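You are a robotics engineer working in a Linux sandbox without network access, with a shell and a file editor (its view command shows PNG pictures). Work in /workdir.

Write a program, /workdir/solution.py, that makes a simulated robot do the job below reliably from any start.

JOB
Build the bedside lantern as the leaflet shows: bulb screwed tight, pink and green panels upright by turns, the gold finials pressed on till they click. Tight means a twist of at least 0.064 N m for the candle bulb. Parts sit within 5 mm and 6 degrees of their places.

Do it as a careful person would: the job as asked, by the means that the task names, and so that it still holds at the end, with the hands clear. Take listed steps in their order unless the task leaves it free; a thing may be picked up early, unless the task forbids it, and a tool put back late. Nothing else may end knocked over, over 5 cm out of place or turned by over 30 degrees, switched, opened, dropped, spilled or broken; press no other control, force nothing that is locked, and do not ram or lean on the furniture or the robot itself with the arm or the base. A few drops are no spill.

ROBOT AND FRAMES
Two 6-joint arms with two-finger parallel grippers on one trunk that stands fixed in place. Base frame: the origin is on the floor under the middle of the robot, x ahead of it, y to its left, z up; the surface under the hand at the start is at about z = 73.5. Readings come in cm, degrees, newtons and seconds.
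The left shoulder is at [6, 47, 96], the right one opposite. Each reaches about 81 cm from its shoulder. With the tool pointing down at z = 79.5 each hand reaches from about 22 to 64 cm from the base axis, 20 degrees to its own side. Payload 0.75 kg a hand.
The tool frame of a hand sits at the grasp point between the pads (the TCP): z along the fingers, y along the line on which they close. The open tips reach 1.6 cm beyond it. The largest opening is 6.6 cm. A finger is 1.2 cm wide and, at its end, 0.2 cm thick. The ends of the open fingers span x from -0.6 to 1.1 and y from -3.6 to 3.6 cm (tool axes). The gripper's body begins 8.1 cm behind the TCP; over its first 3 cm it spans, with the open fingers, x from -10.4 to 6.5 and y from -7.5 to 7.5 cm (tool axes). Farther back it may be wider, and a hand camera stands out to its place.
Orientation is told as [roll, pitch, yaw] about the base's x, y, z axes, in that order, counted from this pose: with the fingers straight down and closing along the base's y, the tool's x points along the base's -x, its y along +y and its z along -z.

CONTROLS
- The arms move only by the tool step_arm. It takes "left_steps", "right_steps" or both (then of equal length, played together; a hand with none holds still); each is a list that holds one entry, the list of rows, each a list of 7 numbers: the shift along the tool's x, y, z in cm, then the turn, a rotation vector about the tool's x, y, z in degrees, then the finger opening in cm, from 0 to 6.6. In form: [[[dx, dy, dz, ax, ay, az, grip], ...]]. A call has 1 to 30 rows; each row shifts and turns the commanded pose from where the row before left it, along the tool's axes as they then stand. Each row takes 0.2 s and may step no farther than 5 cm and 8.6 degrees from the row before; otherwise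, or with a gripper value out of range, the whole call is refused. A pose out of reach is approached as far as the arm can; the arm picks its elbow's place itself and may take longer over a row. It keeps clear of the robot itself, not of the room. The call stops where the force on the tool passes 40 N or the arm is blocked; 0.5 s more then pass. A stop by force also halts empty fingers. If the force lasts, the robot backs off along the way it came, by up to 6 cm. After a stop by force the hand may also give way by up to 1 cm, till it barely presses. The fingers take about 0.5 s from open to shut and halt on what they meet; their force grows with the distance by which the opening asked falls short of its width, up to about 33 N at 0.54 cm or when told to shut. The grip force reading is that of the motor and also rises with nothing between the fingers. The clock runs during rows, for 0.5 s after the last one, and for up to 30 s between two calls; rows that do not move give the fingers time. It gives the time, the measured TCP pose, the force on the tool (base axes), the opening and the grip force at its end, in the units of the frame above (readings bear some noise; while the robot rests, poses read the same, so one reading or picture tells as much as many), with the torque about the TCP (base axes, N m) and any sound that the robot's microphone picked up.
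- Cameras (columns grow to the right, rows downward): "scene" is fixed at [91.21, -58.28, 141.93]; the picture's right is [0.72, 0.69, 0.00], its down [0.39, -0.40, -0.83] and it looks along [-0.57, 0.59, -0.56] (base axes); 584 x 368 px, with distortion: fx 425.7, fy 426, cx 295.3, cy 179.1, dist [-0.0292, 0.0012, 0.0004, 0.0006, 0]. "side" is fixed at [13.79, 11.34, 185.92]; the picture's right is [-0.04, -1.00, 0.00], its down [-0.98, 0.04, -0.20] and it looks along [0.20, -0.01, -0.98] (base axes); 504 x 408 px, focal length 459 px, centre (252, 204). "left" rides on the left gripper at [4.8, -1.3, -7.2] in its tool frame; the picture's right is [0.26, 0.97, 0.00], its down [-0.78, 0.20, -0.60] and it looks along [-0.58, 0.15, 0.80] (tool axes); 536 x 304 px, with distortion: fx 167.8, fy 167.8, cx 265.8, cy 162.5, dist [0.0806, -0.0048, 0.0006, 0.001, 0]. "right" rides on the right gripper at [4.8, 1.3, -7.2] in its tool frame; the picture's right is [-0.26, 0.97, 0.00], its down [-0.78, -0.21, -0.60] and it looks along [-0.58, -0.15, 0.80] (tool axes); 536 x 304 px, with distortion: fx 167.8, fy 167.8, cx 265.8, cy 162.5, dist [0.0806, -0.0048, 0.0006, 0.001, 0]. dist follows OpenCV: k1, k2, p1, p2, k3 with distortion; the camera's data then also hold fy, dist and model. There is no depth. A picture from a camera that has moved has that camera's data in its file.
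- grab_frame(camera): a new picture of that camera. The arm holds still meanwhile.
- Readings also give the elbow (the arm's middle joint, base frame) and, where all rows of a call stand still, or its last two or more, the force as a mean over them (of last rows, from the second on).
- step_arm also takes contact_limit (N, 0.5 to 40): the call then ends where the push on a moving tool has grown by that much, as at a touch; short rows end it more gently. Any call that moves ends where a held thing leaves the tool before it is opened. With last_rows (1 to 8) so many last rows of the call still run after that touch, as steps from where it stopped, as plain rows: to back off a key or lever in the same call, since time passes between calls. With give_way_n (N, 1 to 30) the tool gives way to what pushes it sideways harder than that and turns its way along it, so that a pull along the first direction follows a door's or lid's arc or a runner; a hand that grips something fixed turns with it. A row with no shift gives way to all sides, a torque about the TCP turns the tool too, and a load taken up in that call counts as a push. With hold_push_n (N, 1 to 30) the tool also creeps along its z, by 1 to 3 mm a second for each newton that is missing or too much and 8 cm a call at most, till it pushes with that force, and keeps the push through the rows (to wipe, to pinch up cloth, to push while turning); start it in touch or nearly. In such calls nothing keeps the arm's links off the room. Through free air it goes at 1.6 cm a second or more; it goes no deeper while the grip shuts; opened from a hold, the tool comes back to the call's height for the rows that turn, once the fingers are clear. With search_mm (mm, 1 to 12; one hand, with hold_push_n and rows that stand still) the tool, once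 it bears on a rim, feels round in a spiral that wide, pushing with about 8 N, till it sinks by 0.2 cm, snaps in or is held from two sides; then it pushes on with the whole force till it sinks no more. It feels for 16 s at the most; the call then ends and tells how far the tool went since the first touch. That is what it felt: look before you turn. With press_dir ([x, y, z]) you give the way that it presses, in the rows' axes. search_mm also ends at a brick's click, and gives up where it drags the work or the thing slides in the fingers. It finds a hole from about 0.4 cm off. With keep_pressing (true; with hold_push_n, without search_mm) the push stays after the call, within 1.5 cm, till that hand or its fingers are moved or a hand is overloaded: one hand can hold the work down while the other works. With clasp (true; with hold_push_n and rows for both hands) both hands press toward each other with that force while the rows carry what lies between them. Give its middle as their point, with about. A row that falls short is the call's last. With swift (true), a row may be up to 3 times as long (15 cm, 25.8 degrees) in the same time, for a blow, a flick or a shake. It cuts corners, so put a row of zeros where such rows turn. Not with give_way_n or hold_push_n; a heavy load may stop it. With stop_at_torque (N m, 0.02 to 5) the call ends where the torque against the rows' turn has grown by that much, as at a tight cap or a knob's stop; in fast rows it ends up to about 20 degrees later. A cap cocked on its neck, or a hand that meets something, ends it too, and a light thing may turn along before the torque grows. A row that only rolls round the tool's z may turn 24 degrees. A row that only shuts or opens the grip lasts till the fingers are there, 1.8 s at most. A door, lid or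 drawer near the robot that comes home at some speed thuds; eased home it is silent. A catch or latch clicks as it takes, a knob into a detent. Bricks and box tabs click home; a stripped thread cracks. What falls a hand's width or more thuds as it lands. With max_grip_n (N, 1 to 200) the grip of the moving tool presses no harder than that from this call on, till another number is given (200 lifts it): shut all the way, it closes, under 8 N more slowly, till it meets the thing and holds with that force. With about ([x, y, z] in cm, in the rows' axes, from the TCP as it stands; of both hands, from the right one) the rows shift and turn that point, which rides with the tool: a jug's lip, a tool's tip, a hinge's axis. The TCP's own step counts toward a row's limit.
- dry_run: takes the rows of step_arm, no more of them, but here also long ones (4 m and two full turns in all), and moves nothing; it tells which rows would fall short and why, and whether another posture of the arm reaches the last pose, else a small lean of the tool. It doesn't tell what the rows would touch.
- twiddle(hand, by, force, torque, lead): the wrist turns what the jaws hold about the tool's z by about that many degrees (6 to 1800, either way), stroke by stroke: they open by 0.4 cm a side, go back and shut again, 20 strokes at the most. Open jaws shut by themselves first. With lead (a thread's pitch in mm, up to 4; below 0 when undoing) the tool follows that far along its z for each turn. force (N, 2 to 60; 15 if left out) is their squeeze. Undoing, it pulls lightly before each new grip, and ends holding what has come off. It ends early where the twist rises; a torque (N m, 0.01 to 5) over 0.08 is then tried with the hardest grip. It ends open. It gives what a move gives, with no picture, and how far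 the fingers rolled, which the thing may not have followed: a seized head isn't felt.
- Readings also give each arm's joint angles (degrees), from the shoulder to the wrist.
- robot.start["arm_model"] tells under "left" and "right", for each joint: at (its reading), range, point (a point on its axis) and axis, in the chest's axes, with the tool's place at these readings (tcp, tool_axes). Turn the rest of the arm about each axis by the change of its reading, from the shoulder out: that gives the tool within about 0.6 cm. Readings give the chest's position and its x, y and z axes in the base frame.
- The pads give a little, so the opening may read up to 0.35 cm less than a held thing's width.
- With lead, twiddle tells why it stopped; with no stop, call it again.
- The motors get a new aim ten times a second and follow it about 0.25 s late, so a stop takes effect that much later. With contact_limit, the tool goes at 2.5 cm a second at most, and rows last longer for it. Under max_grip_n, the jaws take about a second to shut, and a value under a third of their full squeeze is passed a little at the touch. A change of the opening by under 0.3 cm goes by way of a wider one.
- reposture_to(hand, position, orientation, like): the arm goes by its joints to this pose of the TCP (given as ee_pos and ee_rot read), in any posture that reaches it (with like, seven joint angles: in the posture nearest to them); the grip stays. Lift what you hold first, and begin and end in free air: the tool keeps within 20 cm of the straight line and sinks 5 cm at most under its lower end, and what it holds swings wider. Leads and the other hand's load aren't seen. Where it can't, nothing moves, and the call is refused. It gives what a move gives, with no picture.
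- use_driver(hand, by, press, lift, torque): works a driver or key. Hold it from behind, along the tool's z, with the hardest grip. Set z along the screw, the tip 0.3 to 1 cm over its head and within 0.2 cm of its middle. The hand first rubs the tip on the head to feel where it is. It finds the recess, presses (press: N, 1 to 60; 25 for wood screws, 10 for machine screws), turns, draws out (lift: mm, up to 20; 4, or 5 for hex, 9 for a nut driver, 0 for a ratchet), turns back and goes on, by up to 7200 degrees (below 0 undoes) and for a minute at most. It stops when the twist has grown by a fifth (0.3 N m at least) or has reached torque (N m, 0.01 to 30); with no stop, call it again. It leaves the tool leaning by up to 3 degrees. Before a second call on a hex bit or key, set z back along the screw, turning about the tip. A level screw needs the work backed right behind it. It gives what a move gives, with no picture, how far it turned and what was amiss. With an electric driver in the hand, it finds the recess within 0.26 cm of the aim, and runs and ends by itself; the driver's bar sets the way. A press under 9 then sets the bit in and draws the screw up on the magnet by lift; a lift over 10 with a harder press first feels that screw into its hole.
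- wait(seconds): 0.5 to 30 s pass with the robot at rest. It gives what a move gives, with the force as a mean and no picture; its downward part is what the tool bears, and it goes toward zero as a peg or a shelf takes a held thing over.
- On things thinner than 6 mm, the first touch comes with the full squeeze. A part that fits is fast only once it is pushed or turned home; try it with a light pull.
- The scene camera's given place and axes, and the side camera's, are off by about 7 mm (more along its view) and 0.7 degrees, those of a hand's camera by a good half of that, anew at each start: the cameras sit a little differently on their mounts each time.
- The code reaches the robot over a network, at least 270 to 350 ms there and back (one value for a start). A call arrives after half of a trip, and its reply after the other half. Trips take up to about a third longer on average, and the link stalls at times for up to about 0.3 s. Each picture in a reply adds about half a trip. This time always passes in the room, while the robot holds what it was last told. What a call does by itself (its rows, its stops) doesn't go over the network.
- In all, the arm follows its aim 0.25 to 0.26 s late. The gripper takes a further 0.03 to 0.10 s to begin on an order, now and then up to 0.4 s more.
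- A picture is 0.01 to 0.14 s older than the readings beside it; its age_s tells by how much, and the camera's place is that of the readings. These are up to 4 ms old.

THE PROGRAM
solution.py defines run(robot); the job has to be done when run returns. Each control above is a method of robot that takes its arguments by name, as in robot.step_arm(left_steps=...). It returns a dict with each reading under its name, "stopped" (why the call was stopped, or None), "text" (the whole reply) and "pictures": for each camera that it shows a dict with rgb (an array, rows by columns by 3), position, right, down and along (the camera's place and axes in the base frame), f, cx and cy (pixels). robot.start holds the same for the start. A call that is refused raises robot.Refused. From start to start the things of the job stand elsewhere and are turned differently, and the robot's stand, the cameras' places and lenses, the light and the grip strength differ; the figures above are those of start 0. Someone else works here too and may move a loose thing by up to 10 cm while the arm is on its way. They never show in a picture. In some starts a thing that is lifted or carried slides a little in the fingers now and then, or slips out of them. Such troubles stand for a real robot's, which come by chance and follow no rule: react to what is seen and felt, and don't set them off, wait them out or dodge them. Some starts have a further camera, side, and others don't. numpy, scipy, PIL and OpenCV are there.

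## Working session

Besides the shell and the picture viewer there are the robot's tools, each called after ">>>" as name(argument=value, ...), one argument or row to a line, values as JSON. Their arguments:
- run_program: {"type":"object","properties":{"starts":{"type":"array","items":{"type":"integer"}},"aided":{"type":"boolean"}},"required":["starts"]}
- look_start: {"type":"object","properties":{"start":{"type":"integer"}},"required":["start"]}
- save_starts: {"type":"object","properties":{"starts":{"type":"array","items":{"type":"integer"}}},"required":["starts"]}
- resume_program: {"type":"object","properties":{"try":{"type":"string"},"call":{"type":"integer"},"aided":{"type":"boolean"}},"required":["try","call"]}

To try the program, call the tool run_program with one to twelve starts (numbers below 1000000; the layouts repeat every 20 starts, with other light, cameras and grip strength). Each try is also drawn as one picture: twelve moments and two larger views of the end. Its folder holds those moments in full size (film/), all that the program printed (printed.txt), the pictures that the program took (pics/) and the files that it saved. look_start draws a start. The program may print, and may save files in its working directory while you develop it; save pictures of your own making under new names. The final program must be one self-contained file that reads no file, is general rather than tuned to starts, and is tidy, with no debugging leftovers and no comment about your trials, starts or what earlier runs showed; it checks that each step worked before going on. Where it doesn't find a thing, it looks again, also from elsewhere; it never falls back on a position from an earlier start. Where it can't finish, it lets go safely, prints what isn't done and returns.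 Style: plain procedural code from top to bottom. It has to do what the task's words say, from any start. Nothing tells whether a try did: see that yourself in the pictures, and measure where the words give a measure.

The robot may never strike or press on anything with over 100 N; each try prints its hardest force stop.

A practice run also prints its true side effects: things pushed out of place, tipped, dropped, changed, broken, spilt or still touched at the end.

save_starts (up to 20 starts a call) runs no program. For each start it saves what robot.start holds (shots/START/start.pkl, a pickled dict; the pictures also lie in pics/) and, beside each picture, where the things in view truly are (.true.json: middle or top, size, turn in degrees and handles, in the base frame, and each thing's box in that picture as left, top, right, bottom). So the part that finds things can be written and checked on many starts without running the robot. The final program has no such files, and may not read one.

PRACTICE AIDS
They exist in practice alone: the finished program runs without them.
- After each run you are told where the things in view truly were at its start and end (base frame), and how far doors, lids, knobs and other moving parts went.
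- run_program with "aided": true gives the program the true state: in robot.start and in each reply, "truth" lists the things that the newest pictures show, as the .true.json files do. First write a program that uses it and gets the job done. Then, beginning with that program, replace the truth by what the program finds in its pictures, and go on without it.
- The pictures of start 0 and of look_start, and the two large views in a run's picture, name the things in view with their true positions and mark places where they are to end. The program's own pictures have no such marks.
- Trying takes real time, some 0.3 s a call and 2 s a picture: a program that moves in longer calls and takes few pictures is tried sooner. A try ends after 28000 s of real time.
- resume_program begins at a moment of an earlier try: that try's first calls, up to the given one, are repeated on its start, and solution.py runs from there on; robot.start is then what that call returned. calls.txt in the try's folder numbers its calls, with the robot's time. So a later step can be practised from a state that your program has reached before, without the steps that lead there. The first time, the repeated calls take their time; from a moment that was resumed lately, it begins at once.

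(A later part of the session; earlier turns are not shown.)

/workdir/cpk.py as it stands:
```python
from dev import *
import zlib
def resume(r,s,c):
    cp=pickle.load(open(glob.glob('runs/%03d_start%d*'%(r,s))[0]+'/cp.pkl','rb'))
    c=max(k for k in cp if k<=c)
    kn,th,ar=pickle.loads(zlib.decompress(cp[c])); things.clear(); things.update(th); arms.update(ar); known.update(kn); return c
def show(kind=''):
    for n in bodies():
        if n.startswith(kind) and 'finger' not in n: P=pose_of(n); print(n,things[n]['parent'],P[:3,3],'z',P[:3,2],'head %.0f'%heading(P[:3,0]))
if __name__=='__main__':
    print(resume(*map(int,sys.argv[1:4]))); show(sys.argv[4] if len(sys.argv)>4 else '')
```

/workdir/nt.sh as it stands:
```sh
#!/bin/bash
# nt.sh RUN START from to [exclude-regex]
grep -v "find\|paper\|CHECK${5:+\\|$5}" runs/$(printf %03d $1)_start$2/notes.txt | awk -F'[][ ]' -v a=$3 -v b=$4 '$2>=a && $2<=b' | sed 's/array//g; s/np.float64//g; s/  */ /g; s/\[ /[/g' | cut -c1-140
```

>>> run_program(
  starts=[113,100,107,110,111,112,108,106,102,103,115,118],
)

```text
start 113: the program ran to its end; ended at 1214 s after 691 calls; force stops 0; side effects: none; picture: runs/018_start113/film.png
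truly, at the start (base frame, cm): lantern base middle [28.8, 3.0, 77.1], turned -91.0 degrees; lantern post middle [37.0, 17.9, 82.4], turned -91.0 degrees; plum blossom panel middle [36.7, 30.1, 81.2], turned -91.0 degrees; lantern post middle [34.1, 23.0, 82.4], turned -91.0 degrees; bamboo panel middle [28.7, 30.2, 81.2], turned -91.0 degrees; lantern post middle [30.2, 18.0, 82.4], turned -91.0 degrees; plum blossom panel middle [20.7, 30.4, 81.2], turned -91.0 degrees; lantern post middle [27.3, 23.1, 82.4], turned -91.0 degrees; bamboo panel middle [36.8, 38.6, 81.2], turned -91.0 degrees; lantern post middle [23.4, 18.1, 82.4], turned -91.0 degrees; plum blossom panel middle [28.8, 38.7, 81.2], turned -91.0 degrees; lantern post middle [20.5, 23.2, 82.4], turned -91.0 degrees; bamboo panel middle [20.8, 38.8, 81.2], turned -91.0 degrees; lantern crown middle [27.5, -19.4, 76.4], turned -91.0 degrees; gold finial middle [20.4, -32.4, 75.6], turned -91.0 degrees; gold finial middle [27.6, -35.3, 75.6], turned 51.0 degrees
truly, at the end (base frame, cm): lantern base middle [28.1, 3.8, 77.1], turned -91.0 degrees; lantern post middle [21.2, 7.9, 84.4], turned -123.0 degrees; plum blossom panel middle [21.2, 3.8, 83.2], turned -91.0 degrees; lantern post middle [21.2, -0.1, 84.4], turned -126.0 degrees; bamboo panel middle [24.5, -2.2, 83.2], turned -31.0 degrees; lantern post middle [35.1, 7.7, 84.4], turned -98.0 degrees; plum blossom panel middle [31.4, -2.3, 83.2], turned -151.0 degrees; lantern post middle [35.0, -0.4, 84.4], turned -88.0 degrees; bamboo panel middle [35.1, 3.7, 83.2], turned -91.0 degrees; lantern post middle [28.0, -4.2, 84.4], turned -102.0 degrees; plum blossom panel middle [31.8, 9.9, 83.2], turned -31.0 degrees; lantern post middle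 [28.3, 11.7, 84.4], turned -80.0 degrees; bamboo panel middle [24.8, 9.9, 83.2], turned -151.0 degrees; lantern crown middle [28.1, 3.8, 92.2], turned -31.0 degrees; gold finial middle [21.2, -0.1, 92.6], turned -98.0 degrees; gold finial middle [28.2, 11.7, 92.6], turned -109.0 degrees
The lantern is built.

start 100: the program ran to its end; ended at 1229 s after 702 calls; force stops 0; side effects: none; picture: runs/018_start100/film.png
truly, at the start (base frame, cm): lantern base middle [39.0, 9.4, 77.1], turned -89.0 degrees; lantern post middle [46.7, 24.5, 82.4], turned -89.0 degrees; plum blossom panel middle [46.0, 36.7, 81.2], turned -89.0 degrees; lantern post middle [43.6, 29.5, 82.4], turned -89.0 degrees; bamboo panel middle [38.0, 36.6, 81.2], turned -89.0 degrees; lantern post middle [39.9, 24.4, 82.4], turned -89.0 degrees; plum blossom panel middle [30.0, 36.4, 81.2], turned -89.0 degrees; lantern post middle [36.8, 29.3, 82.4], turned -89.0 degrees; bamboo panel middle [45.8, 45.2, 81.2], turned -89.0 degrees; lantern post middle [33.1, 24.3, 82.4], turned -89.0 degrees; plum blossom panel middle [37.8, 45.0, 81.2], turned -89.0 degrees; lantern post middle [30.0, 29.2, 82.4], turned -89.0 degrees; bamboo panel middle [29.8, 44.9, 81.2], turned -89.0 degrees; lantern crown middle [40.0, -14.7, 76.4], turned 7.0 degrees; gold finial middle [31.7, -26.3, 75.6], turned -89.0 degrees; gold finial middle [37.2, -26.2, 75.6], turned -89.0 degrees
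truly, at the end (base frame, cm): lantern base middle [38.9, 9.6, 77.1], turned -89.0 degrees; lantern post middle [32.0, 5.5, 84.4], turned -113.0 degrees; plum blossom panel middle [42.4, 15.6, 83.2], turned -29.0 degrees; lantern post middle [45.8, 13.7, 84.4], turned -121.0 degrees; bamboo panel middle [45.9, 9.6, 83.2], turned -89.0 degrees; lantern post middle [31.9, 13.5, 84.4], turned -108.0 degrees; plum blossom panel middle [42.5, 3.7, 83.2], turned -149.0 degrees; lantern post middle [45.9, 5.7, 84.4], turned -118.0 degrees; bamboo panel middle [35.6, 3.5, 83.2], turned -29.0 degrees; lantern post middle [39.0, 1.6, 84.4], turned -102.0 degrees; plum blossom panel middle [32.0, 9.5, 83.2], turned -89.0 degrees; lantern post middle [38.8, 17.6, 84.4], turned -97.0 degrees; bamboo panel middle [35.3, 15.5, 83.2], turned 31.0 degrees; lantern crown middle [38.9, 9.6, 92.2], turned 31.0 degrees; gold finial middle [45.9, 5.7, 92.6], turned 88.0 degrees; gold finial middle [45.8, 13.7, 92.6], turned 78.0 degrees
Trouble: the finial 6 doesn't lie as it seemed.
The lantern is built.

start 107: the program ran to its end; ended at 1540 s after 826 calls; force stops 0; side effects: none; picture: runs/018_start107/film.png
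truly, at the start (base frame, cm): lantern base middle [37.9, -0.7, 77.1], turned -91.0 degrees; lantern post middle [46.0, 14.2, 82.4], turned -91.0 degrees; plum blossom panel middle [45.7, 26.4, 81.2], turned -91.0 degrees; lantern post middle [43.1, 19.2, 82.4], turned -91.0 degrees; bamboo panel middle [37.7, 26.5, 81.2], turned -91.0 degrees; lantern post middle [39.2, 14.3, 82.4], turned -91.0 degrees; plum blossom panel middle [29.7, 26.6, 81.2], turned -91.0 degrees; lantern post middle [36.3, 19.3, 82.4], turned -91.0 degrees; bamboo panel middle [45.7, 34.9, 81.2], turned -91.0 degrees; lantern post middle [32.4, 14.3, 82.4], turned -91.0 degrees; plum blossom panel middle [37.7, 35.0, 81.2], turned -91.0 degrees; lantern post middle [29.5, 19.4, 82.4], turned -91.0 degrees; bamboo panel middle [29.7, 35.1, 81.2], turned -91.0 degrees; lantern crown middle [36.6, -23.2, 76.4], turned -91.0 degrees; gold finial middle [29.5, -36.1, 75.6], turned -91.0 degrees; gold finial middle [35.0, -36.2, 75.6], turned -91.0 degrees
truly, at the end (base frame, cm): lantern base middle [37.3, -1.4, 77.1], turned -89.0 degrees; lantern post middle [44.3, -5.4, 84.4], turned -104.0 degrees; plum blossom panel middle [40.8, 4.6, 83.2], turned -30.0 degrees; lantern post middle [44.2, 2.6, 84.4], turned -104.0 degrees; bamboo panel middle [33.9, -7.5, 83.2], turned -30.0 degrees; lantern post middle [37.3, 6.6, 84.4], turned -99.0 degrees; plum blossom panel middle [40.8, -7.4, 83.2], turned -150.0 degrees; lantern post middle [30.4, -5.5, 84.4], turned -125.0 degrees; bamboo panel middle [44.3, -1.3, 83.2], turned -89.0 degrees; lantern post middle [37.5, -9.4, 84.4], turned -101.0 degrees; plum blossom panel middle [30.4, -1.5, 83.2], turned -89.0 degrees; lantern post middle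 [30.4, 2.5, 84.4], turned -103.0 degrees; bamboo panel middle [33.7, 4.8, 83.2], turned 31.0 degrees; lantern crown middle [37.4, -1.4, 92.2], turned -29.0 degrees; gold finial middle [30.4, 2.5, 92.6], turned 178.0 degrees; gold finial middle [37.3, 6.6, 92.6], turned 164.0 degrees
Trouble: there is no way to bring the finial 6 to its place.
Trouble: there is no way to bring the finial 6 to its place.
Trouble: there is no way to bring the finial 6 to its place.
Trouble: there is no way to bring the finial 6 to its place.
Trouble: there is no way to bring the finial 6 to its place.
Trouble: there is no way to bring the finial 6 to its place.
Trouble: there is no way to bring the finial 6 to its place.
Trouble: there is no way to bring the finial 6 to its place.
Trouble: there is no way to bring the finial 6 to its place.
Trouble: there is no way to bring the finial 6 to its place.
Trouble: there is no way to bring the finial 6 to its place.
Trouble: there is no way to bring the finial 6 to its place.
Not done: finial.

start 110: the program ran to its end; ended at 1183 s after 706 calls; force stops 0; side effects: none; picture: runs/018_start110/film.png
truly, at the start (base frame, cm): lantern base middle [37.5, 10.0, 77.1], turned -90.0 degrees; lantern post middle [45.5, 25.0, 82.4], turned -90.0 degrees; plum blossom panel middle [45.0, 37.2, 81.2], turned -90.0 degrees; lantern post middle [42.5, 30.0, 82.4], turned -90.0 degrees; bamboo panel middle [37.0, 37.2, 81.2], turned -90.0 degrees; lantern post middle [38.7, 25.0, 82.4], turned -90.0 degrees; plum blossom panel middle [29.0, 37.2, 81.2], turned -90.0 degrees; lantern post middle [35.7, 30.0, 82.4], turned -90.0 degrees; bamboo panel middle [45.0, 45.7, 81.2], turned -90.0 degrees; lantern post middle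 [31.9, 25.0, 82.4], turned -90.0 degrees; plum blossom panel middle [37.0, 45.7, 81.2], turned -90.0 degrees; lantern post middle [28.9, 30.0, 82.4], turned -90.0 degrees; bamboo panel middle [29.0, 45.7, 81.2], turned -90.0 degrees; lantern crown middle [36.5, -12.5, 76.4], turned -90.0 degrees; gold finial middle [29.5, -25.5, 75.6], turned -90.0 degrees; gold finial middle [38.9, -27.1, 75.6], turned -40.0 degrees
truly, at the end (base frame, cm): lantern base middle [37.3, 10.2, 77.1], turned -90.0 degrees; lantern post middle [30.4, 14.3, 84.4], turned -103.0 degrees; plum blossom panel middle [40.9, 16.2, 83.2], turned -31.0 degrees; lantern post middle [37.3, 2.3, 84.4], turned -121.0 degrees; bamboo panel middle [44.2, 10.2, 83.2], turned -91.0 degrees; lantern post middle [30.4, 6.3, 84.4], turned -104.0 degrees; plum blossom panel middle [40.7, 4.2, 83.2], turned 30.0 degrees; lantern post middle [44.2, 6.2, 84.4], turned -114.0 degrees; bamboo panel middle [33.9, 4.2, 83.2], turned -30.0 degrees; lantern post middle [44.2, 14.2, 84.4], turned -100.0 degrees; plum blossom panel middle [30.1, 10.3, 83.2], turned -90.0 degrees; lantern post middle [37.3, 18.2, 84.4], turned -104.0 degrees; bamboo panel middle [33.9, 16.3, 83.2], turned 30.0 degrees; lantern crown middle [37.3, 10.3, 92.2], turned -90.0 degrees; gold finial middle [44.2, 6.2, 92.6], turned 70.0 degrees; gold finial middle [37.3, 18.2, 92.6], turned 133.0 degrees
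Trouble: the finial 3 isn't where it was.
The lantern is built.

start 111: the program ran to its end; ended at 1350 s after 762 calls; force stops 0; side effects: none; picture: runs/018_start111/film.png
truly, at the start (base frame, cm): lantern base middle [32.5, 0.0, 77.1], turned -90.0 degrees; lantern post middle [40.5, 15.0, 82.4], turned -90.0 degrees; plum blossom panel middle [40.0, 27.2, 81.2], turned -90.0 degrees; lantern post middle [37.5, 20.0, 82.4], turned -90.0 degrees; bamboo panel middle [32.0, 27.2, 81.2], turned -90.0 degrees; lantern post middle [33.7, 15.0, 82.4], turned -90.0 degrees; plum blossom panel middle [24.0, 27.2, 81.2], turned -90.0 degrees; lantern post middle [30.7, 20.0, 82.4], turned -90.0 degrees; bamboo panel middle [40.0, 35.7, 81.2], turned -90.0 degrees; lantern post middle [26.9, 15.0, 82.4], turned -90.0 degrees; plum blossom panel middle [32.0, 35.7, 81.2], turned -90.0 degrees; lantern post middle [23.9, 20.0, 82.4], turned -90.0 degrees; bamboo panel middle [24.0, 35.7, 81.2], turned -90.0 degrees; lantern crown middle [31.5, -22.5, 76.4], turned -90.0 degrees; gold finial middle [24.5, -35.5, 75.6], turned -90.0 degrees; gold finial middle [27.9, -37.7, 75.6], turned -68.0 degrees
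truly, at the end (base frame, cm): lantern base middle [32.1, -0.6, 77.1], turned -90.0 degrees; lantern post middle [25.2, -4.7, 84.4], turned -117.0 degrees; plum blossom panel middle [35.5, 5.4, 83.2], turned -30.0 degrees; lantern post middle [39.0, -4.6, 84.4], turned -102.0 degrees; bamboo panel middle [28.6, -6.6, 83.2], turned -30.0 degrees; lantern post middle [39.1, 3.4, 84.4], turned -86.0 degrees; plum blossom panel middle [35.5, -6.7, 83.2], turned -150.0 degrees; lantern post middle [25.2, 3.4, 84.4], turned -102.0 degrees; bamboo panel middle [28.7, 5.4, 83.2], turned -150.0 degrees; lantern post middle [32.1, -8.6, 84.4], turned -101.0 degrees; plum blossom panel middle [25.2, -0.6, 83.2], turned -90.0 degrees; lantern post middle [32.1, 7.4, 84.4], turned -82.0 degrees; bamboo panel middle [39.0, -0.6, 83.2], turned -90.0 degrees; lantern crown middle [32.1, -0.6, 92.2], turned -30.0 degrees; gold finial middle [25.2, 3.3, 92.6], turned -158.0 degrees; gold finial middle [32.2, 7.4, 92.6], turned 178.0 degrees
Trouble: the bulb isn't where it was.
Trouble: the finial 6 doesn't lie as it seemed.
The lantern is built.

start 112: the program ran to its end; ended at 1307 s after 739 calls; force stops 0; side effects: none; picture: runs/018_start112/film.png
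truly, at the start (base frame, cm): lantern base middle [38.0, 5.3, 77.1], turned -90.0 degrees; lantern post middle [46.1, 20.3, 82.4], turned -90.0 degrees; plum blossom panel middle [45.7, 32.5, 81.2], turned -90.0 degrees; lantern post middle [43.1, 25.3, 82.4], turned -90.0 degrees; bamboo panel middle [37.7, 32.5, 81.2], turned -90.0 degrees; lantern post middle [39.3, 20.3, 82.4], turned -90.0 degrees; plum blossom panel middle [29.7, 32.6, 81.2], turned -90.0 degrees; lantern post middle [36.3, 25.3, 82.4], turned -90.0 degrees; bamboo panel middle [45.7, 41.0, 81.2], turned -90.0 degrees; lantern post middle [32.5, 20.3, 82.4], turned -90.0 degrees; plum blossom panel middle [37.7, 41.0, 81.2], turned -90.0 degrees; lantern post middle [29.5, 25.4, 82.4], turned -90.0 degrees; bamboo panel middle [29.7, 41.1, 81.2], turned -90.0 degrees; lantern crown middle [45.1, -18.6, 76.4], turned 5.0 degrees; gold finial middle [30.3, -26.5, 75.6], turned -49.0 degrees; gold finial middle [33.0, -30.7, 75.6], turned -5.0 degrees
truly, at the end (base frame, cm): lantern base middle [37.3, 6.2, 77.1], turned -90.0 degrees; lantern post middle [30.3, 10.2, 84.4], turned -100.0 degrees; plum blossom panel middle [30.4, 6.1, 83.2], turned -90.0 degrees; lantern post middle [37.3, -1.8, 84.4], turned -118.0 degrees; bamboo panel middle [44.2, 6.2, 83.2], turned -90.0 degrees; lantern post middle [30.4, 2.1, 84.4], turned -121.0 degrees; plum blossom panel middle [40.8, 0.2, 83.2], turned -150.0 degrees; lantern post middle [44.2, 10.2, 84.4], turned -103.0 degrees; bamboo panel middle [33.9, 0.1, 83.2], turned -30.0 degrees; lantern post middle [44.2, 2.2, 84.4], turned -101.0 degrees; plum blossom panel middle [40.7, 12.2, 83.2], turned -30.0 degrees; lantern post middle [37.2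, 14.2, 84.4], turned -98.0 degrees; bamboo panel middle [33.7, 12.1, 83.2], turned 30.0 degrees; lantern crown middle [37.3, 6.2, 92.2], turned -90.0 degrees; gold finial middle [30.3, 10.2, 92.6], turned -165.0 degrees; gold finial middle [37.3, -1.8, 92.6], turned -109.0 degrees
Trouble: the crown isn't where it was.
The lantern is built.

start 108: the program ran to its end; ended at 1405 s after 802 calls; force stops 0; side effects: none; picture: runs/018_start108/film.png
truly, at the start (base frame, cm): lantern base middle [48.9, -4.9, 77.1], turned -4.0 degrees; lantern post middle [52.0, 10.6, 82.4], turned -90.0 degrees; plum blossom panel middle [51.5, 22.8, 81.2], turned -90.0 degrees; lantern post middle [49.0, 15.6, 82.4], turned -90.0 degrees; bamboo panel middle [43.5, 22.8, 81.2], turned -90.0 degrees; lantern post middle [45.2, 10.6, 82.4], turned -90.0 degrees; plum blossom panel middle [35.5, 22.8, 81.2], turned -90.0 degrees; lantern post middle [42.2, 15.6, 82.4], turned -90.0 degrees; bamboo panel middle [51.5, 31.3, 81.2], turned -90.0 degrees; lantern post middle [38.4, 10.6, 82.4], turned -90.0 degrees; plum blossom panel middle [43.5, 31.3, 81.2], turned -90.0 degrees; lantern post middle [35.4, 15.6, 82.4], turned -90.0 degrees; bamboo panel middle [35.5, 31.3, 81.2], turned -90.0 degrees; lantern crown middle [42.9, -26.9, 76.4], turned -90.0 degrees; gold finial middle [35.9, -39.9, 75.6], turned -90.0 degrees; gold finial middle [45.1, -42.3, 75.6], turned 148.0 degrees
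truly, at the end (base frame, cm): lantern base middle [43.6, -4.5, 77.1], turned -1.0 degrees; lantern post middle [35.7, -4.4, 84.4], turned -104.0 degrees; plum blossom panel middle [37.3, -8.1, 83.2], turned -61.0 degrees; lantern post middle [39.6, -11.4, 84.4], turned -121.0 degrees; bamboo panel middle [43.5, -11.5, 83.2], turned 179.0 degrees; lantern post middle [47.8, 2.3, 84.4], turned -87.0 degrees; plum blossom panel middle [49.6, -8.1, 83.2], turned 59.0 degrees; lantern post middle [39.8, 2.5, 84.4], turned -116.0 degrees; bamboo panel middle [49.7, -1.2, 83.2], turned -61.0 degrees; lantern post middle [47.5, -11.6, 84.4], turned -112.0 degrees; plum blossom panel middle [43.7, 2.4, 83.2], turned -1.0 degrees; lantern post middle [51.7, -4.7, 84.4], turned -151.0 degrees; bamboo panel middle [37.7, -0.9, 83.2], turned 59.0 degrees; lantern crown middle [43.7, -4.6, 92.2], turned -61.0 degrees; gold finial middle [47.8, 2.3, 92.6], turned 89.0 degrees; gold finial middle [35.7, -4.4, 92.6], turned -123.0 degrees
Trouble: the finial 6 isn't where it was.
The lantern is built.

start 106: the program ran to its end; ended at 1282 s after 725 calls; force stops 0; side effects: none; picture: runs/018_start106/film.png
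truly, at the start (base frame, cm): lantern base middle [39.2, 0.8, 77.1], turned -90.0 degrees; lantern post middle [47.3, 15.8, 82.4], turned -90.0 degrees; plum blossom panel middle [46.8, 28.0, 81.2], turned -90.0 degrees; lantern post middle [44.3, 20.8, 82.4], turned -90.0 degrees; bamboo panel middle [38.8, 28.0, 81.2], turned -90.0 degrees; lantern post middle [40.5, 15.8, 82.4], turned -90.0 degrees; plum blossom panel middle [30.8, 28.1, 81.2], turned -90.0 degrees; lantern post middle [37.5, 20.8, 82.4], turned -90.0 degrees; bamboo panel middle [46.8, 36.5, 81.2], turned -90.0 degrees; lantern post middle [33.7, 15.9, 82.4], turned -90.0 degrees; plum blossom panel middle [38.8, 36.5, 81.2], turned -90.0 degrees; lantern post middle [30.7, 20.9, 82.4], turned -90.0 degrees; bamboo panel middle [30.8, 36.6, 81.2], turned -90.0 degrees; lantern crown middle [38.2, -21.7, 76.4], turned -90.0 degrees; gold finial middle [31.8, -37.3, 75.6], turned 21.0 degrees; gold finial middle [40.2, -35.6, 75.6], turned 149.0 degrees
truly, at the end (base frame, cm): lantern base middle [38.6, 1.5, 77.1], turned -90.0 degrees; lantern post middle [45.5, -2.5, 84.4], turned -103.0 degrees; plum blossom panel middle [31.7, 1.5, 83.2], turned -90.0 degrees; lantern post middle [45.5, 5.5, 84.4], turned -115.0 degrees; bamboo panel middle [45.5, 1.5, 83.2], turned -90.0 degrees; lantern post middle [38.6, 9.5, 84.4], turned -101.0 degrees; plum blossom panel middle [42.1, -4.5, 83.2], turned -150.0 degrees; lantern post middle [31.7, -2.5, 84.4], turned -120.0 degrees; bamboo panel middle [35.1, -4.5, 83.2], turned -30.0 degrees; lantern post middle [38.6, -6.5, 84.4], turned -79.0 degrees; plum blossom panel middle [42.1, 7.5, 83.2], turned -30.0 degrees; lantern post middle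 [31.7, 5.5, 84.4], turned -103.0 degrees; bamboo panel middle [35.2, 7.5, 83.2], turned 30.0 degrees; lantern crown middle [38.6, 1.5, 92.2], turned -30.0 degrees; gold finial middle [45.5, 5.5, 92.6], turned -157.0 degrees; gold finial middle [45.5, -2.5, 92.6], turned -31.0 degrees
The lantern is built.

start 102: the program ran to its end; ended at 1303 s after 753 calls; force stops 0; side effects: none; picture: runs/018_start102/film.png
truly, at the start (base frame, cm): lantern base middle [37.5, 5.0, 77.1], turned -90.0 degrees; lantern post middle [45.5, 20.0, 82.4], turned -90.0 degrees; plum blossom panel middle [45.0, 32.2, 81.2], turned -90.0 degrees; lantern post middle [42.5, 25.0, 82.4], turned -90.0 degrees; bamboo panel middle [37.0, 32.2, 81.2], turned -90.0 degrees; lantern post middle [38.7, 20.0, 82.4], turned -90.0 degrees; plum blossom panel middle [29.0, 32.2, 81.2], turned -90.0 degrees; lantern post middle [35.7, 25.0, 82.4], turned -90.0 degrees; bamboo panel middle [45.0, 40.7, 81.2], turned -90.0 degrees; lantern post middle [31.9, 20.0, 82.4], turned -90.0 degrees; plum blossom panel middle [37.0, 40.7, 81.2], turned -90.0 degrees; lantern post middle [28.9, 25.0, 82.4], turned -90.0 degrees; bamboo panel middle [29.0, 40.7, 81.2], turned -90.0 degrees; lantern crown middle [36.5, -17.5, 76.4], turned -90.0 degrees; gold finial middle [31.2, -29.5, 75.6], turned -52.0 degrees; gold finial middle [35.0, -30.5, 75.6], turned -90.0 degrees
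truly, at the end (base frame, cm): lantern base middle [36.8, 5.9, 77.1], turned -90.0 degrees; lantern post middle [43.7, 9.9, 84.4], turned -104.0 degrees; plum blossom panel middle [40.2, -0.1, 83.2], turned -151.0 degrees; lantern post middle [36.8, 13.9, 84.4], turned -107.0 degrees; bamboo panel middle [43.7, 5.9, 83.2], turned -90.0 degrees; lantern post middle [29.9, 10.0, 84.4], turned -117.0 degrees; plum blossom panel middle [29.9, 6.0, 83.2], turned -91.0 degrees; lantern post middle [36.7, -2.0, 84.4], turned -101.0 degrees; bamboo panel middle [33.4, -0.1, 83.2], turned -30.0 degrees; lantern post middle [43.7, 1.9, 84.4], turned -102.0 degrees; plum blossom panel middle [40.2, 12.0, 83.2], turned -31.0 degrees; lantern post middle [29.8, 2.0, 84.4], turned -127.0 degrees; bamboo panel middle [33.4, 11.9, 83.2], turned 30.0 degrees; lantern crown middle [36.8, 5.9, 92.2], turned 30.0 degrees; gold finial middle [36.7, -2.0, 92.6], turned -159.0 degrees; gold finial middle [36.7, 13.9, 92.6], turned 118.0 degrees
The lantern is built.

start 103: the program ran to its end; ended at 1344 s after 744 calls; force stops 0; side effects: none; picture: runs/018_start103/film.png
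truly, at the start (base frame, cm): lantern base middle [37.5, 0.0, 77.1], turned -90.0 degrees; lantern post middle [45.5, 15.0, 82.4], turned -90.0 degrees; plum blossom panel middle [45.0, 27.2, 81.2], turned -90.0 degrees; lantern post middle [42.5, 20.0, 82.4], turned -90.0 degrees; bamboo panel middle [37.0, 27.2, 81.2], turned -90.0 degrees; lantern post middle [38.7, 15.0, 82.4], turned -90.0 degrees; plum blossom panel middle [29.0, 27.2, 81.2], turned -90.0 degrees; lantern post middle [35.7, 20.0, 82.4], turned -90.0 degrees; bamboo panel middle [45.0, 35.7, 81.2], turned -90.0 degrees; lantern post middle [31.9, 15.0, 82.4], turned -90.0 degrees; plum blossom panel middle [37.0, 35.7, 81.2], turned -90.0 degrees; lantern post middle [28.9, 20.0, 82.4], turned -90.0 degrees; bamboo panel middle [29.0, 35.7, 81.2], turned -90.0 degrees; lantern crown middle [36.5, -22.5, 76.4], turned -90.0 degrees; gold finial middle [29.5, -35.5, 75.6], turned -90.0 degrees; gold finial middle [35.0, -35.5, 75.6], turned -90.0 degrees
truly, at the end (base frame, cm): lantern base middle [36.9, 0.6, 77.1], turned -90.0 degrees; lantern post middle [36.9, 8.6, 84.4], turned -102.0 degrees; plum blossom panel middle [30.0, 0.5, 83.2], turned -90.0 degrees; lantern post middle [43.9, -3.3, 84.4], turned -95.0 degrees; bamboo panel middle [33.4, -5.4, 83.2], turned -30.0 degrees; lantern post middle [37.0, -7.4, 84.4], turned -114.0 degrees; plum blossom panel middle [40.4, -5.4, 83.2], turned -150.0 degrees; lantern post middle [43.8, 4.6, 84.4], turned -102.0 degrees; bamboo panel middle [43.9, 0.6, 83.2], turned -90.0 degrees; lantern post middle [30.0, -3.4, 84.4], turned -102.0 degrees; plum blossom panel middle [40.4, 6.6, 83.2], turned -30.0 degrees; lantern post middle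 [30.0, 4.6, 84.4], turned -99.0 degrees; bamboo panel middle [33.4, 6.6, 83.2], turned 30.0 degrees; lantern crown middle [36.9, 0.6, 92.2], turned -30.0 degrees; gold finial middle [37.0, -7.4, 92.6], turned -92.0 degrees; gold finial middle [43.9, -3.3, 92.6], turned 82.0 degrees
Trouble: the finial 6 isn't where it was.
The lantern is built.

start 115: the program ran to its end; ended at 1390 s after 793 calls; force stops 0; side effects: none; picture: runs/018_start115/film.png
truly, at the start (base frame, cm): lantern base middle [37.5, 0.0, 77.1], turned -90.0 degrees; lantern post middle [45.5, 15.0, 82.4], turned -90.0 degrees; plum blossom panel middle [45.0, 27.2, 81.2], turned -90.0 degrees; lantern post middle [42.5, 20.0, 82.4], turned -90.0 degrees; bamboo panel middle [37.0, 27.2, 81.2], turned -90.0 degrees; lantern post middle [38.7, 15.0, 82.4], turned -90.0 degrees; plum blossom panel middle [29.0, 27.2, 81.2], turned -90.0 degrees; lantern post middle [35.7, 20.0, 82.4], turned -90.0 degrees; bamboo panel middle [45.0, 35.7, 81.2], turned -90.0 degrees; lantern post middle [31.9, 15.0, 82.4], turned -90.0 degrees; plum blossom panel middle [37.0, 35.7, 81.2], turned -90.0 degrees; lantern post middle [28.9, 20.0, 82.4], turned -90.0 degrees; bamboo panel middle [29.0, 35.7, 81.2], turned -90.0 degrees; lantern crown middle [36.5, -22.5, 76.4], turned -90.0 degrees; gold finial middle [29.5, -35.5, 75.6], turned -90.0 degrees; gold finial middle [34.4, -37.5, 75.6], turned 96.0 degrees
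truly, at the end (base frame, cm): lantern base middle [37.0, -1.0, 77.1], turned -91.0 degrees; lantern post middle [43.9, -5.1, 84.4], turned -103.0 degrees; plum blossom panel middle [40.6, 4.9, 83.2], turned -31.0 degrees; lantern post middle [44.0, 2.9, 84.4], turned -98.0 degrees; bamboo panel middle [33.5, -6.9, 83.2], turned -31.0 degrees; lantern post middle [30.1, -4.9, 84.4], turned -120.0 degrees; plum blossom panel middle [40.4, -7.0, 83.2], turned -151.0 degrees; lantern post middle [37.1, 7.0, 84.4], turned -105.0 degrees; bamboo panel middle [43.9, -1.0, 83.2], turned -91.0 degrees; lantern post middle [36.9, -9.0, 84.4], turned -101.0 degrees; plum blossom panel middle [30.1, -0.9, 83.2], turned -91.0 degrees; lantern post middle [30.2, 3.1, 84.4], turned -93.0 degrees; bamboo panel middle [33.7, 5.1, 83.2], turned 29.0 degrees; lantern crown middle [37.0, -1.0, 92.2], turned -31.0 degrees; gold finial middle [30.1, -5.0, 92.6], turned -135.0 degrees; gold finial middle [43.9, -5.1, 92.6], turned -98.0 degrees
Trouble: the post 2 isn't where it was.
The lantern is built.

start 118: the program ran to its end; ended at 1312 s after 747 calls; force stops 0; side effects: none; picture: runs/018_start118/film.png
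truly, at the start (base frame, cm): lantern base middle [39.6, -0.1, 77.1], turned 84.0 degrees; lantern post middle [45.5, 15.0, 82.4], turned -90.0 degrees; plum blossom panel middle [45.0, 27.2, 81.2], turned -90.0 degrees; lantern post middle [42.5, 20.0, 82.4], turned -90.0 degrees; bamboo panel middle [37.0, 27.2, 81.2], turned -90.0 degrees; lantern post middle [38.7, 15.0, 82.4], turned -90.0 degrees; plum blossom panel middle [29.0, 27.2, 81.2], turned -90.0 degrees; lantern post middle [35.7, 20.0, 82.4], turned -90.0 degrees; bamboo panel middle [45.0, 35.7, 81.2], turned -90.0 degrees; lantern post middle [31.9, 15.0, 82.4], turned -90.0 degrees; plum blossom panel middle [37.0, 35.7, 81.2], turned -90.0 degrees; lantern post middle [28.9, 20.0, 82.4], turned -90.0 degrees; bamboo panel middle [29.0, 35.7, 81.2], turned -90.0 degrees; lantern crown middle [36.5, -22.5, 76.4], turned -90.0 degrees; gold finial middle [29.5, -35.5, 75.6], turned -90.0 degrees; gold finial middle [35.0, -35.5, 75.6], turned -90.0 degrees
truly, at the end (base frame, cm): lantern base middle [39.4, -0.5, 77.1], turned 85.0 degrees; lantern post middle [45.9, -5.1, 84.4], turned -86.0 degrees; plum blossom panel middle [32.5, 0.2, 83.2], turned -95.0 degrees; lantern post middle [38.6, -8.4, 84.4], turned -134.0 degrees; bamboo panel middle [46.3, -1.1, 83.2], turned -95.0 degrees; lantern post middle [32.9, 4.2, 84.4], turned -100.0 degrees; plum blossom panel middle [42.2, -6.8, 83.2], turned -156.0 degrees; lantern post middle [32.1, -3.8, 84.4], turned -111.0 degrees; bamboo panel middle [35.4, -6.1, 83.2], turned -35.0 degrees; lantern post middle [46.6, 2.9, 84.4], turned -89.0 degrees; plum blossom panel middle [43.5, 5.1, 83.2], turned -36.0 degrees; lantern post middle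 [40.1, 7.5, 84.4], turned -88.0 degrees; bamboo panel middle [36.5, 5.8, 83.2], turned 25.0 degrees; lantern crown middle [39.4, -0.5, 92.2], turned -35.0 degrees; gold finial middle [32.2, -3.7, 92.6], turned -127.0 degrees; gold finial middle [46.6, 2.9, 92.6], turned 95.0 degrees
The lantern is built.
```

```bash
cd /workdir; python cpk.py 18 107 2000 finial; ./nt.sh 18 107 540 760 | grep -vE "\] (lower|hover|press|inspect|at|opening|held|missing|find|paper|again) " | cut -c1-160 | head -50; grep -E "rests" runs/018_start107/notes.txt | head
```

```text
825
finial 1 crown [44.1   2.56 91.29] z [ 0.02 -0.    1.  ] head -169
finial 2 crown [37.16  6.44 91.28] z [-0.01  0.    1.  ] head -109
finial 3 crown [44.17 -5.49 91.34] z [ 0.02 -0.    1.  ] head -129
finial 4 crown [30.25  2.38 91.17] z [-0.01  0.01  1.  ] head -89
finial 5 crown [37.35 -9.52 91.34] z [ 0.01 -0.01  1.  ] head -49
finial 6 None [ 43.41 -44.95  74.32] z [ 0.06 -1.    0.  ] head -87
[558 1015s] skewed [-0.05 -0.02 1.76] [3.3 -5.2 -1.5]
[559 1018s] trim [-0.03 0.13 1.76]
[560 1020s] trim [0.03 -0.18 1.75]
[561 1021s] square [-0.05 -0.11 1.77] [-5.4 8.2 -1.1]
[570 1031s] placed green 3 [-0.03 0.03 0. ] 2.54
[579 1048s] sits [('green 1', ([0.03, 0.11, 0.03]), (0.1278128879024994)), ('green 2', ([0.02, -0.02, 0.07]), (0.23761361257811162)), ('gree
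[579 1048s] plan 0.53 right crown 15.00
[608 1093s] placed crown [0.03 -0.02 0.03] 0.12
[617 1110s] sits [('crown', ([0.03, 0.01, 0.03]), (0.1779920747196322))]
[617 1110s] plan 1.19 right finial 1 28.00
[637 1149s] step_arm ['heard: snap']
[641 1154s] placed finial 1 [-0.01 -0.07 -0.13] 1.06
[641 1154s] plan 1.14 right finial 2 28.00
[661 1194s] step_arm ['heard: snap']
[665 1198s] placed finial 2 [0.01 -0.01 -0.15] 0.24
[665 1198s] plan 1.17 right finial 3 15.00
[685 1238s] step_arm ['heard: snap']
[689 1242s] placed finial 3 [-0. -0.04 -0.12] 1.12
[689 1242s] plan 0.99 right finial 4 15.00
[709 1281s] step_arm ['heard: snap']
[713 1284s] placed finial 4 [-0.01 -0.01 -0.22] 0.21
[713 1284s] plan 1.98 right finial 5 48.00
[717 1294s] rests finial 5 0.73 0.80 [-0.04 -1. 0. ]
[732 1321s] step_arm ['heard: snap']
[736 1325s] placed finial 5 [0.02 0.04 0.04] 0.57
[736 1325s] plan 12 None None None
[736 1325s] TROUBLE there is no way to bring the finial 6 to its place
[744 1345s] plan 12 None None None
[744 1345s] TROUBLE there is no way to bring the finial 6 to its place
[752 1363s] plan 12 None None None
[752 1363s] TROUBLE there is no way to bring the finial 6 to its place
[30 48s] rests finial 5 0.86 0.90 [-0.06 -1.    0.  ]
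[30 48s] rests finial 6 0.80 0.91 [ 0.06 -1.    0.  ]
[717 1294s] rests finial 5 0.73 0.80 [-0.04 -1.    0.  ]
```

```bash
cd /workdir && ls && wc -l src/*.py && cat mk.sh && cat cpk.py
```

```text
D.pkl
ba.py
bm.py
bm2.py
bm3.py
cpk.py
dev.py
e1.py
e2.py
ed.py
ex2.py
ex3.py
fake.py
fg.py
fg2.py
fl.py
fr.py
fr2.py
fr3.py
fv.py
fv2.py
g1.pkl
g1.py
geo.py
head0.py
jid.pkl
jid.py
jid2.py
jid3.py
jid4.py
jid5.pkl
jid5.py
jid6.py
jid7.py
jp.pkl
jr.py
jt.py
kin.py
lw.py
mk.sh
mod.py
nt.sh
o1.txt
o2.txt
op.py
ov.py
ov2.py
par.pkl
pics
pt.py
pw.py
rec.py
runs
sf.py
sf1.py
sf2.py
shots
solution.py
src
src_v1
src_v2
src_v3
src_v4
src_v5
src_v6
src_v7
start0
sv.py
t.py
t1.py
t10.py
t11.py
t12.py
t13.py
t14.py
t15.py
t16.py
t17.py
t18.py
t19.py
t2.py
t20.py
t21.py
t22.py
t23.py
t3.py
t4.py
t5.py
t6.py
t7.py
t8.py
t9.py
tf.py
util.py
v
x1.py
x2.py
zc.py
zf.py
  110 src/p1.py
  110 src/p2.py
  294 src/p3.py
  216 src/p4.py
  295 src/p5.py
  378 src/p6.py
  326 src/p7.py
 1729 total
#!/bin/bash
# dev build: ./mk.sh [exp.py|-] [run start call]   (with run/start/call: embeds that checkpoint for resume_program)
cd /workdir; X=$1; [ "$X" = "-" ] && X=; cat src/p[0-9].py $X rec.py > solution.py
[ -n "$2" ] && python - >> solution.py <<P
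import pickle,base64,glob
cp=pickle.load(open(glob.glob('runs/%03d_start$3*'%int('$2'))[0]+'/cp.pkl','rb'))
print('RESUME = (%d, %r)'%($4,base64.b64encode(cp[$4])))
P
python -c "import ast;ast.parse(open('solution.py').read())"
from dev import *
import zlib
def resume(r,s,c):
    cp=pickle.load(open(glob.glob('runs/%03d_start%d*'%(r,s))[0]+'/cp.pkl','rb'))
    c=max(k for k in cp if k<=c)
    kn,th,ar=pickle.loads(zlib.decompress(cp[c])); things.clear(); things.update(th); arms.update(ar); known.update(kn); return c
def show(kind=''):
    for n in bodies():
        if n.startswith(kind) and 'finger' not in n: P=pose_of(n); print(n,things[n]['parent'],P[:3,3],'z',P[:3,2],'head %.0f'%heading(P[:3,0]))
if __name__=='__main__':
    print(resume(*map(int,sys.argv[1:4]))); show(sys.argv[4] if len(sys.argv)>4 else '')
```

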